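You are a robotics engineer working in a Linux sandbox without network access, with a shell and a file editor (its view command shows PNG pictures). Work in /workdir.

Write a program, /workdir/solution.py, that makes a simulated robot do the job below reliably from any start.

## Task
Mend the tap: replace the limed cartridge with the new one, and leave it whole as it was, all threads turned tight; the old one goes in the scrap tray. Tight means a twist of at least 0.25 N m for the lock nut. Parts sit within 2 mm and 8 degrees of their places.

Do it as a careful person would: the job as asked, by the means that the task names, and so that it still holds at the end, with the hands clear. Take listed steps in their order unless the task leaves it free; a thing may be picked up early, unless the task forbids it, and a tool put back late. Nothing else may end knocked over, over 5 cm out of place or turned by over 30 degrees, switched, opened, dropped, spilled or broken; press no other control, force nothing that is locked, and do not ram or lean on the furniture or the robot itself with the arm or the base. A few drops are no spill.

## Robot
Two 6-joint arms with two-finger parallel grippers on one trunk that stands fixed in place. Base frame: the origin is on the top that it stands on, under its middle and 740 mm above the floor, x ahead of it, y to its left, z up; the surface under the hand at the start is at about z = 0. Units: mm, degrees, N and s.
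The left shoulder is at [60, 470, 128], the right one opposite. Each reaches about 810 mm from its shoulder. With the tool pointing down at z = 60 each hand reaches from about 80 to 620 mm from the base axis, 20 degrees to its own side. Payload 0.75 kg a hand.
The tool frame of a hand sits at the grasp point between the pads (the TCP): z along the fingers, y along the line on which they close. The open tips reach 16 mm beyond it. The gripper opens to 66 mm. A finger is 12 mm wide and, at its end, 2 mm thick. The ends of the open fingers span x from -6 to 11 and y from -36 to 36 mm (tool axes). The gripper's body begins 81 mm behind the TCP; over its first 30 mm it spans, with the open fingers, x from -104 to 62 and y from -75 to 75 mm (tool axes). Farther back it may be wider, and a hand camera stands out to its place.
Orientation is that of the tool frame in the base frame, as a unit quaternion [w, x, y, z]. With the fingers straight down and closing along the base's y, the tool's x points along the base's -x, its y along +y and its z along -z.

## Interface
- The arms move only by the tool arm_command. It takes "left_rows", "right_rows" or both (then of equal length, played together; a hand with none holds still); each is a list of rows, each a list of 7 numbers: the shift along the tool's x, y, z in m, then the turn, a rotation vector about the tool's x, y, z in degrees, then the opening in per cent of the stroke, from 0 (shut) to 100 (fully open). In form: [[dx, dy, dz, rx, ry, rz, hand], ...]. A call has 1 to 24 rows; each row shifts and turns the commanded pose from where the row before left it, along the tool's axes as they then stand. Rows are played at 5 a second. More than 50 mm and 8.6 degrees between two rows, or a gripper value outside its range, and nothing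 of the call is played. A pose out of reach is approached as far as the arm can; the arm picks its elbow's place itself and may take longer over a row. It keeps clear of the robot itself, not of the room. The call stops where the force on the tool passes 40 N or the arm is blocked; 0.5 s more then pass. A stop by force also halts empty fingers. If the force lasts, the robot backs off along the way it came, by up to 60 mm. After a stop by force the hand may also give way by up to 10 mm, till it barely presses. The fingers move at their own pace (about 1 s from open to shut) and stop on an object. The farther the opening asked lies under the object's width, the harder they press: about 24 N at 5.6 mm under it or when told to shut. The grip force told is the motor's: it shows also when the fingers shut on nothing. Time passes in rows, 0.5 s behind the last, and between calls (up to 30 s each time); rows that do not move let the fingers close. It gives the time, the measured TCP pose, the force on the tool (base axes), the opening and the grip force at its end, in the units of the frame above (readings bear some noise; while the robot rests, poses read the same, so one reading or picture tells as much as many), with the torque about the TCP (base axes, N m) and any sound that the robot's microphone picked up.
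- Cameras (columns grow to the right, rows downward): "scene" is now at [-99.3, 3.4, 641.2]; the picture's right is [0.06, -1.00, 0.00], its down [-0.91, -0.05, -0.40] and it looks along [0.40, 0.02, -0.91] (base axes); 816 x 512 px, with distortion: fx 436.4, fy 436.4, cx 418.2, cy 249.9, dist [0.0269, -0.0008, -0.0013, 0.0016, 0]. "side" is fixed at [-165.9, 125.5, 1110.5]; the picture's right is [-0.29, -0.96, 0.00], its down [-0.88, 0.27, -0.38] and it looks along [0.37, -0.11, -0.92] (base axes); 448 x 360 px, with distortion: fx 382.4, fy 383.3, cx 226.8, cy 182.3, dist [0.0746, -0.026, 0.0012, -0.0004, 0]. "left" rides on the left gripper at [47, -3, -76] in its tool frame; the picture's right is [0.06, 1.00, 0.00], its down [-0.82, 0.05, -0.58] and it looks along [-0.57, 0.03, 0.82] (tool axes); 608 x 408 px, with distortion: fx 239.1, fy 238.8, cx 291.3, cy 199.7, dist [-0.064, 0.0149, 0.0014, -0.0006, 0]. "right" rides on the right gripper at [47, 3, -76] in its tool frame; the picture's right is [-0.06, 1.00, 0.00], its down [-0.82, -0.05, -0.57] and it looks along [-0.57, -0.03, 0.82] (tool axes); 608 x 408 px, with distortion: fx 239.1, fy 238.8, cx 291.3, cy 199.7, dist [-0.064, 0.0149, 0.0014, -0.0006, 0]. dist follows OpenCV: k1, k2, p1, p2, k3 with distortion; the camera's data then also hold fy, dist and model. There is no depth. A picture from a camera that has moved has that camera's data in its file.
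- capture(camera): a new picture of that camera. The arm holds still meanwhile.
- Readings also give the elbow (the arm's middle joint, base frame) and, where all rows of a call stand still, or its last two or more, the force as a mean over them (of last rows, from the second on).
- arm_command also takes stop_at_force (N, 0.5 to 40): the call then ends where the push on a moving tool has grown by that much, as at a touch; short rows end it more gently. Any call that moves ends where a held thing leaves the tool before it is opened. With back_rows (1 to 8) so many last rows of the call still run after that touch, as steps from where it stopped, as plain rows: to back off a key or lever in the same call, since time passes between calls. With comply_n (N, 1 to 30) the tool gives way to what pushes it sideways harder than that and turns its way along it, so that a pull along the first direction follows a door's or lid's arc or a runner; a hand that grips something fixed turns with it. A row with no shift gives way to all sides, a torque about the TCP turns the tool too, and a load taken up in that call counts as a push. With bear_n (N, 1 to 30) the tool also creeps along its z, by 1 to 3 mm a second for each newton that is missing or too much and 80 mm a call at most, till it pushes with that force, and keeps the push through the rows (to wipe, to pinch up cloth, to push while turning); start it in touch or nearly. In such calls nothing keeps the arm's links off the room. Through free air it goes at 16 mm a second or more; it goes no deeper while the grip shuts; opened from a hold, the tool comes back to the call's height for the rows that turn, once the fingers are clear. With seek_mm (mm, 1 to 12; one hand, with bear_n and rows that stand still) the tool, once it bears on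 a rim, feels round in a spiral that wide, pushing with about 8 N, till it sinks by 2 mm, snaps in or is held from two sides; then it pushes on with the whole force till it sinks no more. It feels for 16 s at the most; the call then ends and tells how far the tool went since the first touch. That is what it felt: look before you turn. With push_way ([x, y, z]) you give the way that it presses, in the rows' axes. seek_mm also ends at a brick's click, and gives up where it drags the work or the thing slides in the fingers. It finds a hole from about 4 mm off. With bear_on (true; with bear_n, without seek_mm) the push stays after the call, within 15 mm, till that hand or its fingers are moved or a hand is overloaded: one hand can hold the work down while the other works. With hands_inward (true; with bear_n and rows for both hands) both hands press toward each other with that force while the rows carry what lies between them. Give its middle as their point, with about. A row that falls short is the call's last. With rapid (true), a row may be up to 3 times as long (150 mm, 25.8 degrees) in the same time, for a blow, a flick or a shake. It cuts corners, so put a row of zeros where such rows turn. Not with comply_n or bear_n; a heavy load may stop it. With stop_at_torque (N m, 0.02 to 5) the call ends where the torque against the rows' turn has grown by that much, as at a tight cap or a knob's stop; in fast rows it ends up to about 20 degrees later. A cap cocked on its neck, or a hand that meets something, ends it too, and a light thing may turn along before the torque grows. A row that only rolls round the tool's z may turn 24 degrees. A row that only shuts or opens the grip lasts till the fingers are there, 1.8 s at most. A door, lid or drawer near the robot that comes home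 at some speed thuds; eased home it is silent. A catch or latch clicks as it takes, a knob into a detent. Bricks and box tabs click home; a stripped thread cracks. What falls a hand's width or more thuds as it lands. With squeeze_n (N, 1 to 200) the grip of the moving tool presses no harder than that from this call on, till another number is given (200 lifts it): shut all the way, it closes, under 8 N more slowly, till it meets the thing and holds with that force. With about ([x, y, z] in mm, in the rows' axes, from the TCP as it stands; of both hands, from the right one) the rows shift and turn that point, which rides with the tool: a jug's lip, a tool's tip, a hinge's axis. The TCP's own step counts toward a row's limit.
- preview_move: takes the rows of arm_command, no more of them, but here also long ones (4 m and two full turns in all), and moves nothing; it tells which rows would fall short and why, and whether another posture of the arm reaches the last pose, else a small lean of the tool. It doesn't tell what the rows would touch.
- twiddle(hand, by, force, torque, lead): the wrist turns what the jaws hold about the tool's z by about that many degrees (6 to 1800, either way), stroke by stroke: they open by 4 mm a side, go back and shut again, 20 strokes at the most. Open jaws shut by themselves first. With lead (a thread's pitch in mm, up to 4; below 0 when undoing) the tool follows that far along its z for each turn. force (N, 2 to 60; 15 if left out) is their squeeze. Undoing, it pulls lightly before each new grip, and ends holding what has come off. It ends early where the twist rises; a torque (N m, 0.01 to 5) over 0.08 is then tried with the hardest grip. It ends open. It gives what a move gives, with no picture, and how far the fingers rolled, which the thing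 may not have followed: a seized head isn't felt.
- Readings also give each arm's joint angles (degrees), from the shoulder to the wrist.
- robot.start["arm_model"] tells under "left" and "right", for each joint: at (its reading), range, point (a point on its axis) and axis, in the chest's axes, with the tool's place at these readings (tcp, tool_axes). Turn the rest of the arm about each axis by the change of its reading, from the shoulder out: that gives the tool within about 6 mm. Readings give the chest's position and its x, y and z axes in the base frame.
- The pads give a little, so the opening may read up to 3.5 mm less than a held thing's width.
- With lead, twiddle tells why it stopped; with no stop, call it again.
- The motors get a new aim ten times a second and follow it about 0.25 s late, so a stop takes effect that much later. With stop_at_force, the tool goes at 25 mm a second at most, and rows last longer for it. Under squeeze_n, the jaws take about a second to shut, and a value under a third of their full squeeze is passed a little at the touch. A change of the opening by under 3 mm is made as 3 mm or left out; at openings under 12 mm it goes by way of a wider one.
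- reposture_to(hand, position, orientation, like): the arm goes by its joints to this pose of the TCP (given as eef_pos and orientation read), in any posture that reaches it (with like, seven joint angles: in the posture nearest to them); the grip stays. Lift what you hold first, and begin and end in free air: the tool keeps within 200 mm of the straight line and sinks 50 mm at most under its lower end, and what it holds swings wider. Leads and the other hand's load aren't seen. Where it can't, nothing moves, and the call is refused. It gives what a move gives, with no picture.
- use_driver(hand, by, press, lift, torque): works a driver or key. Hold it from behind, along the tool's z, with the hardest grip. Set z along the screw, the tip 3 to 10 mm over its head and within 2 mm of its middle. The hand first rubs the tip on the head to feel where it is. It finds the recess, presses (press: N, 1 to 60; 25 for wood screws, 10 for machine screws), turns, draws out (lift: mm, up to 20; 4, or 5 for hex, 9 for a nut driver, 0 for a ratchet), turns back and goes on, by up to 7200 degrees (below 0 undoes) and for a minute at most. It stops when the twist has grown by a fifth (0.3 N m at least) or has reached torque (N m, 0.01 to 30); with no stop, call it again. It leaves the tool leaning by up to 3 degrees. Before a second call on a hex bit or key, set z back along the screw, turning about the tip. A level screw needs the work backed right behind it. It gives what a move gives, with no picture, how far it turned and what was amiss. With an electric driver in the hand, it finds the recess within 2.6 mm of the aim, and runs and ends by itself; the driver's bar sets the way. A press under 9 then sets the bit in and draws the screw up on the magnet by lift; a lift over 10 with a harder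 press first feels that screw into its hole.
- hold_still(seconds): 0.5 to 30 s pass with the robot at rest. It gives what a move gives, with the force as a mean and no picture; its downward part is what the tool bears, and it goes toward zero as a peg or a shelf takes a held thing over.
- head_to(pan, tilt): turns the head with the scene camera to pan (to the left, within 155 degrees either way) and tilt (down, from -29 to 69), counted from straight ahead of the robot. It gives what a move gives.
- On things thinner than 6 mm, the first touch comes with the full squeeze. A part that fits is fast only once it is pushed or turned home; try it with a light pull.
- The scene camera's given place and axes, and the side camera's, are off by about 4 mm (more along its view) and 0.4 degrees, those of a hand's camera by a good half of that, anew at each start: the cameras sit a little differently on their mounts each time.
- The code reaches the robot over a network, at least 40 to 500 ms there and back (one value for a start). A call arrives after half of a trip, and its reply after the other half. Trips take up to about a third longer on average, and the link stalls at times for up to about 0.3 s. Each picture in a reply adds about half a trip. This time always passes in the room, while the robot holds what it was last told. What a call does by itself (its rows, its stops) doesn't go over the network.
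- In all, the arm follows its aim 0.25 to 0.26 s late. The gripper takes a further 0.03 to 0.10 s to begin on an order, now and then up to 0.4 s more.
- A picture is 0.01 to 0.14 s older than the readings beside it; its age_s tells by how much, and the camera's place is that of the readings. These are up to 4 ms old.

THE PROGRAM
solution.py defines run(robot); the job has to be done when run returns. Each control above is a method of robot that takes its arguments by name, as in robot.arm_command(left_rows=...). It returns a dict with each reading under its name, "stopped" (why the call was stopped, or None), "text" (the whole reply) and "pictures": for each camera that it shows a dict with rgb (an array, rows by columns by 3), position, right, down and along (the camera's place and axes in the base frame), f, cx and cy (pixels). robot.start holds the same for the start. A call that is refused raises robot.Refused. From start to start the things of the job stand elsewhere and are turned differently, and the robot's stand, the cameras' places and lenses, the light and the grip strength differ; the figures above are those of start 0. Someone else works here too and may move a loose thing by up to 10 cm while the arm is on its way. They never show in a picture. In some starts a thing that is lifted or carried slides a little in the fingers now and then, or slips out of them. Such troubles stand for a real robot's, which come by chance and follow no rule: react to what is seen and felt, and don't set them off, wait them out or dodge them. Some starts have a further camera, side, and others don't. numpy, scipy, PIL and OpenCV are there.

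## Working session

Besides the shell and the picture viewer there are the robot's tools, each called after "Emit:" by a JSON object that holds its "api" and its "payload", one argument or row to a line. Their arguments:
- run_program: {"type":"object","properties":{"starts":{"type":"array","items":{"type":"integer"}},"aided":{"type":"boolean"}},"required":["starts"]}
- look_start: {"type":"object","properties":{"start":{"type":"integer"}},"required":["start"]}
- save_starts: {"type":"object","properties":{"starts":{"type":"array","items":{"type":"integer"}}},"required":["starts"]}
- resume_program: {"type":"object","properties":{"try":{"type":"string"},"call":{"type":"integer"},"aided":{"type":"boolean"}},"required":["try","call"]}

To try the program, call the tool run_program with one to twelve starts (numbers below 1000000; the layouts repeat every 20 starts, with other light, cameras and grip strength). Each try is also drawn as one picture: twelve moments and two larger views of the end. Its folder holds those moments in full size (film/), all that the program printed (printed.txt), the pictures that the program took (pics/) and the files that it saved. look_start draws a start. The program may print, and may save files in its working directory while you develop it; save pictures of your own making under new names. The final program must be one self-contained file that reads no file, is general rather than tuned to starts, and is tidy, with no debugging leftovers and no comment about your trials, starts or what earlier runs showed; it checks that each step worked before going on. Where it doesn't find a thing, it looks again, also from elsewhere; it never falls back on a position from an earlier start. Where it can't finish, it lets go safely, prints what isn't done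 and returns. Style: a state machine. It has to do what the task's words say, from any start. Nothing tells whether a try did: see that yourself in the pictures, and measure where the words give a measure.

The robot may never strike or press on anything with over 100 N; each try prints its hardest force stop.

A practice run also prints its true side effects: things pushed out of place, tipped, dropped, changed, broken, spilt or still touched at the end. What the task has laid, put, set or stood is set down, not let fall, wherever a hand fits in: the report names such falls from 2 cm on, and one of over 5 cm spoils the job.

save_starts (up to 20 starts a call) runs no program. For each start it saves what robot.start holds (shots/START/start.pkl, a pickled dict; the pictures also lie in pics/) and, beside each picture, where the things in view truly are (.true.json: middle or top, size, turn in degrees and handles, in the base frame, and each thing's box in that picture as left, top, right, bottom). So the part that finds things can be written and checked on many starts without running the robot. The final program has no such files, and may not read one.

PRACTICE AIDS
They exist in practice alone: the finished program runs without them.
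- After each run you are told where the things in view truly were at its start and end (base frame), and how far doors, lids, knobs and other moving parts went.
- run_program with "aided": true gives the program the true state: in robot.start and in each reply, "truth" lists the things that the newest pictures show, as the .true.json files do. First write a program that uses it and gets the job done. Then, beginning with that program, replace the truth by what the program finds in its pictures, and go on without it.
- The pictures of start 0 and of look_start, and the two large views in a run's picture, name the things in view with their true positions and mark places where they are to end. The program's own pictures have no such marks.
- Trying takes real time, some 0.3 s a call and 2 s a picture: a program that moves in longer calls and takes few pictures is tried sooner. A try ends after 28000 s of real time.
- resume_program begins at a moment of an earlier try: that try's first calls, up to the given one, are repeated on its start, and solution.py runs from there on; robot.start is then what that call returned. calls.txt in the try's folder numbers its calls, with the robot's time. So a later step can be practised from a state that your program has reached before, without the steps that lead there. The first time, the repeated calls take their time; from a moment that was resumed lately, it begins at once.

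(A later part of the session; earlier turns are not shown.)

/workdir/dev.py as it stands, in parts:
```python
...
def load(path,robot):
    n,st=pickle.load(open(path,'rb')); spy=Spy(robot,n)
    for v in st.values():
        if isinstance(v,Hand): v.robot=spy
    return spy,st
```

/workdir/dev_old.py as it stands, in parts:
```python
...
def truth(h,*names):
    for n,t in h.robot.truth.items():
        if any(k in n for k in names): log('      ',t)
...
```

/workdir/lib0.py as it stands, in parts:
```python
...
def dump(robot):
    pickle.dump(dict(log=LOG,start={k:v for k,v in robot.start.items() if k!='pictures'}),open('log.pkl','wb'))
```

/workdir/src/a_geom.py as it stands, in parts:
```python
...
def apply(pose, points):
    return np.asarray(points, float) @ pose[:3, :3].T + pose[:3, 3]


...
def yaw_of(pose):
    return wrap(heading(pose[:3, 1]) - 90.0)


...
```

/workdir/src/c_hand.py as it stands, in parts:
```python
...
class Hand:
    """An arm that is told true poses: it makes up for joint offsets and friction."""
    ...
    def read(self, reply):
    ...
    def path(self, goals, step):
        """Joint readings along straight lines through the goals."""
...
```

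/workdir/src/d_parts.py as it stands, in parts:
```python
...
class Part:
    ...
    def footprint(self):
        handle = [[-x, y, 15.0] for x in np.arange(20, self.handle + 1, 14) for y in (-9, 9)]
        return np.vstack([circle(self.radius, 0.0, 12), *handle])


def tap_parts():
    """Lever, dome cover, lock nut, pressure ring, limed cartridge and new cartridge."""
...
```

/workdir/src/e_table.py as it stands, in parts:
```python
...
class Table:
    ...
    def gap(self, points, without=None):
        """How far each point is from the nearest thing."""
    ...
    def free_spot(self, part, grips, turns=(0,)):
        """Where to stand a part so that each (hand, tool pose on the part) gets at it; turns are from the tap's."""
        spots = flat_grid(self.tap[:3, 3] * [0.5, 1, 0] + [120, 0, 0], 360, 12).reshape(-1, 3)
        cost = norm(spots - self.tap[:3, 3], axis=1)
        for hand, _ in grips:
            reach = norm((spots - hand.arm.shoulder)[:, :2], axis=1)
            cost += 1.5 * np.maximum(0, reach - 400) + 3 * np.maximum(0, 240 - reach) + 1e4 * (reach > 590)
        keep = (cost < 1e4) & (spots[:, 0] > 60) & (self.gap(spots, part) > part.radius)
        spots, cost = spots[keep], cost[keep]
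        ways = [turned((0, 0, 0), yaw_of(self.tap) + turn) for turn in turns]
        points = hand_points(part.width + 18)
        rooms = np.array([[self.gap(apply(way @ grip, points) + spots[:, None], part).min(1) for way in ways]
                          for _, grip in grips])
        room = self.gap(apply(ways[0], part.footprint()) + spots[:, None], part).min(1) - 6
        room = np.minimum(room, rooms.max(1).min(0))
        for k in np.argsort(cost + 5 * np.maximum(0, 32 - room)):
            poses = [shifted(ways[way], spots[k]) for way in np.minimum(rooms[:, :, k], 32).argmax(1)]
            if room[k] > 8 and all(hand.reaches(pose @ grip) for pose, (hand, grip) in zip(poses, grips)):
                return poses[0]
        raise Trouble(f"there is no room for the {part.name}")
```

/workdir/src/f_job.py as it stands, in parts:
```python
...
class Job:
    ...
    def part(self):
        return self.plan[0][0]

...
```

View /workdir/v/m.png

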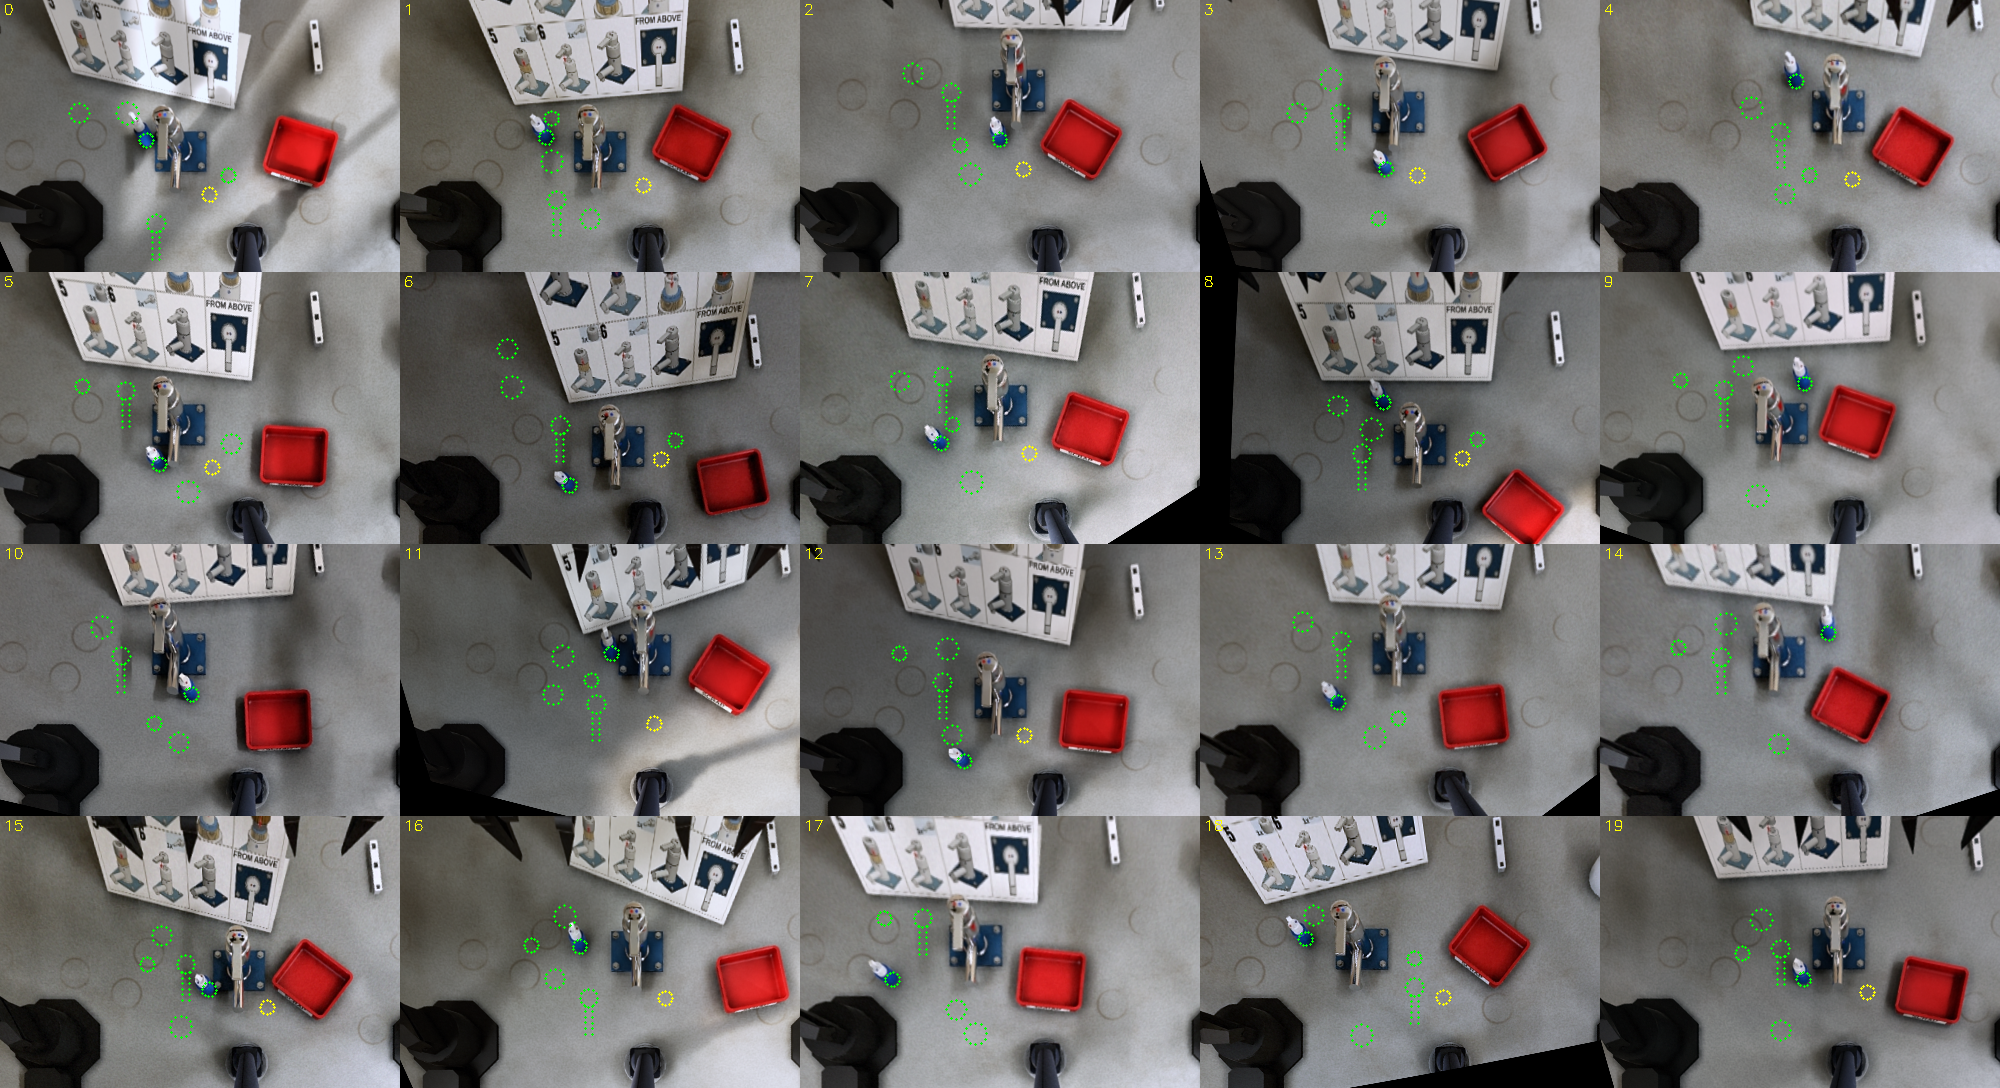

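```bash
cd /workdir && python3 - <<'EOF'
p='src/e_table.py'; s=open(p).read()
s=s.replace('''        room = self.gap(apply(ways[0], part.footprint()) + spots[:, None], part).min(1) - 6
        room = np.minimum(room, rooms.max(1).min(0))
        for k in np.argsort(cost + 5 * np.maximum(0, 32 - room)):
''','''        around = self.gap(apply(ways[0], part.footprint()) + spots[:, None], part).min(1)
        room = np.minimum(around - 6, rooms.max(1).min(0))
        cost += 5 * np.maximum(0, 32 - room) + 3 * np.maximum(0, 55 - around) + 1.5 * np.maximum(0, 170 - spots[:, 0])
        for k in np.argsort(cost):
''')
open(p,'w').write(s)
EOF
cat > tail_dev.py <<'EOF'


# ================================================================ development harness
import pickle, time, traceback, os
np.set_printoptions(suppress=True, linewidth=220, precision=2)
_out = None
def log(*a):
    global _out
    if _out is None: _out = open('out.txt', 'w')
    print(*a, file=_out, flush=True)
USUAL = ('stopped','text','time','truth','pictures','chest position','chest axes','head pan, tilt','arm_model')
class Spy:
    def __init__(s, r, n=0): s.r = r; s.n = n; s.start = r.start; s.Refused = r.Refused; s.truth = {}; s.last = r.start
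    def __getattr__(s, k):
        f = getattr(s.r, k)
        def g(**a):
            s.n += 1; r = f(**a); s.last = r
            for t in r.get('truth') or []: s.truth[t['name']] = t
            return r
        return g
JOB = None
def rel(p):
    return p if JOB is None or JOB.axis is None else p - JOB.axis[:3, 3]
def pp(T, absolute=False):
    if T is None: return None
    return f"{(T[:3,3] if absolute else rel(T[:3,3])).round(1)} tilt={np.degrees(T[:2,2]).round(1)} yaw={yaw_of(T):.1f}"
_send = Hand.send
def send(h, rows, **o):
    try:
        return _send(h, rows, **o)
    finally:
        ex = {k: v for k, v in h.reply.items() if k not in USUAL and not k.startswith(('left_', 'right_')) and 'joints allow' not in k}
        log(f"  [{h.robot.n}] t={h.reply['time']:.0f} {h.side[0]} {len(rows)}r {o or ''} p={pp(h.pose)} F={h.force.round(0)} Mz={h.moment[2]} w={h.width}", h.reply['stopped'] or '', ex or '')
Hand.send = send
_look = Hand.look
def look(h):
    v = _look(h); r = h.robot.last; pic = r['pictures'][h.side]; n = h.robot.n
    pickle.dump(dict(pic=pic, pose=v.pose, tool=h.pose, mount=h.mount, q=h.q, width=h.width, truth=r.get('truth'), axis=JOB.axis, side=h.side), open(f'snap_{n:03d}.pkl', 'wb'))
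    cv2.imwrite(f'snap_{n:03d}.png', pic['rgb'][:, :, ::-1]); v.n = n
    log(f"  [{n}] LOOK", *[f"{t['name']}={rel(np.array(t.get('centre', t.get('top')))).round(1)}/{t.get('yaw')}" for t in r.get('truth') or [] if t['name'] not in ('leaflet','toilet roll','airer arm')])
    return v
Hand.look = look
def spy_on(name, tell):
    f = globals()[name]
    def g(*a, **k):
        r = f(*a, **k); log('     ', name, tell(f, a, k, r))
        if name.startswith('sight_') and hasattr(a[0], 'n'):
            with open('sights.pkl', 'ab') as o: pickle.dump((name, a[0].n, a[1], a[2].name, a[3:], k, r), o)
        return r
    globals()[name] = g
spy_on('sight_dots', lambda f, a, k, r: f"{a[2].name}: {pp(r, a[1] is not a[0].pose)}")
spy_on('sight_round', lambda f, a, k, r: f"{a[2].name}: {pp(r, a[1] is not a[0].pose)} {getattr(sight_round, 'info', '')}")
spy_on('cartridge_tilt', lambda f, a, k, r: pp(r, True))
spy_on('find_tray', lambda f, a, k, r: pp(r))
spy_on('find_blue_cartridge', lambda f, a, k, r: f"{None if r is None else rel(r)} {getattr(find_blue_cartridge, 'score', '')}")
spy_on('calibrate', lambda f, a, k, r: f"{pp(r, True)} off={a[0].offsets} res={getattr(calibrate, 'res', 0):.3f}")
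def checkpoint(job):
    spy = job.robot
    job.robot = None
    for h in job.hands: h.robot = None
    scene, job.scene = job.scene, None
    pickle.dump((spy.n, job), open(f'ck_{spy.n:03d}.pkl', 'wb'))
    job.robot, job.scene = spy, scene
    for h in job.hands: h.robot = spy
def traced(name):
    f = getattr(Job, name)
    def g(job, *a):
        log(f"== {name} {job.part.name if job.plan else ''} (call {job.robot.n})")
        if name in CHECKPOINTS and job.plan: job.resume_at = name; checkpoint(job)
        try:
            return f(job, *a)
        except Exception as e:
            log('!! TROUBLE', type(e).__name__, e)
            if not isinstance(e, Trouble): log(traceback.format_exc())
            raise
    setattr(Job, name, g)
CHECKPOINTS = ('recover', 'pull', 'unscrew', 'fetch', 'park', 'scrap', 'fit', 'inspect', 'tighten', 'right_up', 'take_back')
for name in CHECKPOINTS + ('look_round', 'survey', 'finish', 'give_up'):
    if hasattr(Job, name): traced(name)
class Loader(pickle.Unpickler):
    def find_class(s, m, n):
        return globals()[n] if n in ('Job', 'Hand', 'Part', 'Table', 'Kinematics', 'View') else super().find_class(m, n)
def run(robot):
    global JOB
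    import sys, types
    if __name__ not in sys.modules or not hasattr(sys.modules[__name__], 'Job'):
        m = types.ModuleType(__name__); m.__dict__.update(globals()); sys.modules[__name__] = m
    if RESUME:
        n, JOB = Loader(open(RESUME, 'rb')).load(); JOB.robot = Spy(robot, n)
        for h in JOB.hands: h.robot = JOB.robot
        for a, b in zip(JOB.parts, tap_parts()):
            for k, v in vars(b).items():
                if k not in ('place', 'pose', 'held') and (not hasattr(a, k) or k in ('shape','grip','catch','seat','width','dots')): setattr(a, k, v)
        JOB.look_round = getattr(JOB, JOB.resume_at)
        EXTRA(JOB)
    else:
        JOB = Job(Spy(robot))
    JOB.run()
def EXTRA(job): pass
EOF
cat > build.py <<'EOF'
"""build.py final | dev [checkpoint] [extra.py]"""
import sys,glob,os
src=open('/workdir/header.txt').read()+''.join(open(f).read() for f in sorted(glob.glob('/workdir/src/*.py')))
if sys.argv[1]=='dev':
    ck=os.path.abspath(sys.argv[2]) if len(sys.argv)>2 and sys.argv[2]!='-' else None
    src+=open('/workdir/tail_dev.py').read()+f'RESUME = {ck!r}\n'
    if len(sys.argv)>3: src+=open(sys.argv[3]).read()
compile(src,'solution.py','exec')
open('/workdir/solution.py','w').write(src)
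EOF
cat > header.txt <<'EOF'
"""Mend the tap: take it apart, scrap the limed cartridge, put the new one in and build the tap up again."""
EOF
python3 t13.py | cut -c1-150; python3 build.py dev; python3 -c "import solution"
```

```text
0 [ 95. 216.] [ 95. 120.] [ -13. -132.] [ 95. 336.] ('relay', array([145.,  73.]), -60, 0) turn 0 12 [(91, 150), (151, -150)] 1.7
1 [-120.  108.] [-36. 120.] [ 84. 300.] [ 84. 120.] ('relay', array([156.,  12.]), -180, 0) turn 0 21 [(87, 150), (147, -150)] 1.6
2 [ -4. 168.] [-208.  120.] [ 44. 264.] [-64. 264.] ('relay', array([184.,  74.]), 30, 0) turn 30 10  1.7
3 [ -1. 144.] [ 83. 204.] [ -1. 276.] [-121.  -96.] ('relay', array([145.,  77.]), -135, 0) turn 0 26  2.0
4 [-50. 144.] [ 10. 228.] [-170.   60.] [-98. 228.] ('relay', array([158., -11.]), -179, 1) turn 0 32  1.7
5 [ 74. 132.] [  26. -144.] [ 98. 240.] [ -58. -120.] ('relay', array([118., 101.]), -135, 30) turn 50 10  1.4
6 [ 52. 168.] [148. 264.] [256. 276.] [  16. -144.] ('relay', array([152., -33.]), 180, 0) turn 0 42  1.4
7 [ 74. 144.] [ 50. 252.] [-178.   60.] [-46. 120.] ('relay', array([166.,  47.]), 90, 0) turn -10 10  1.6
8 [-22. 144.] [ 74. 192.] [  14. -144.] [146. 360.] ('relay', array([274., -37.]), 0, 0) turn -10 17  1.4
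9 [ 84. 144.] [120. 252.] [144.  60.] [108. 360.] turn 0 30  0.9
10 [ -4. 144.] [ 68. 216.] [-172.   60.] [ 68. 120.] turn 130 11  1.0
11 [-123.  120.] [-15. 204.] [-111.  228.] [ 57. 288.] ('relay', array([171., -51.]), 60, 0) turn 0 20  1.7
12 [ 38. 144.] [122. 204.] [122. 108.] [110. 312.] ('relay', array([154.,  23.]), -180, 30) turn 0 43  1.5
13 [ 43. 144.] [ -5. 252.] [-197.   60.] [ 91. 276.] turn 0 29  1.0
14 [ -0. 144.] [ 96. 144.] [-180.   60.] [ 24. 252.] turn 0 35  1.0
15 [  3. 204.] [ 75. 144.] [ 87. 264.] [  3. 120.] ('relay', array([141., -49.]), 60, 0) turn 0 11  1.3
16 [-116.  120.] [ 88. 204.] [-68. 204.] [ 52. 324.] ('relay', array([164., -68.]), 60, -30) turn 0 40  1.7
17 [ 21. 132.] [ 45. 240.] [-171.   60.] [ 81. 120.] turn 30 9  0.8
18 [ -95. -132.] [  37. -144.] [ 49. 300.] [ 85. 120.] ('relay', array([167., -13.]), 90, 0) turn 0 29  1.7
19 [ 72. 192.] [-96. 204.] [  0. 120.] [ 36. 300.] ('relay', array([168., -48.]), 90, 0) turn 0 26  1.6
[ 0.01 -0.02  1.  ]
```

Emit:
{"api": "run_program", "payload": {
  "starts": [12],
  "aided": true
}}

```text
start 12: the program ran to its end; ended at 297 s after 165 calls; force stops 0; side effects: none; picture: runs/028_start12/film.png
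truly, at the start (base frame, mm): cartridge middle [82.0, 215.0, 40.0], turned 89.0 degrees; dome cover middle [238.0, 120.0, 95.0], turned -90.0 degrees; tap lever middle [204.0, 120.0, 132.0], turned -90.0 degrees; scrap tray top [168.0, -110.0, 4.0], turned -97.0 degrees; toilet roll middle [418.0, -500.0, 49.0], turned -11.0 degrees; leaflet middle [507.0, 131.0, 133.0], turned -102.0 degrees; airer arm middle [498.0, -220.0, 6.0], turned 6.0 degrees
truly, at the end (base frame, mm): cartridge middle [82.0, 215.0, 40.0], turned 89.0 degrees; pressure ring middle [337.0, 431.0, 46.0], turned -90.0 degrees; dome cover middle [361.0, 323.0, 19.0], turned -90.0 degrees; tap lever middle [244.0, 262.0, 17.0], turned -90.0 degrees; lock nut middle [362.0, 227.0, 15.0], turned -36.0 degrees; limed cartridge middle [337.0, 431.0, 40.0], turned -90.0 degrees; scrap tray top [168.0, -110.0, 4.0], turned -97.0 degrees; toilet roll middle [418.0, -500.0, 49.0], turned -11.0 degrees; leaflet middle [507.0, 131.0, 133.0], turned -102.0 degrees; airer arm middle [498.0, -220.0, 6.0], turned 6.0 degrees
The lever is on the table.
The dome cover is on the table.
The lock nut is on the table.
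The pressure ring is on the table.
Trouble: the fingers missed the limed cartridge.
Trouble: the fingers missed the limed cartridge.
Trouble: the fingers missed the limed cartridge.
Trouble: the fingers missed the limed cartridge.
Trouble: the fingers missed the limed cartridge.
Trouble: the fingers missed the limed cartridge.
Trouble: the fingers missed the limed cartridge.
Not done: limed cartridge to the tray, new cartridge to the tap, pressure ring to the tap, lock nut to the tap, dome cover to the tap, lever to the tap.
```

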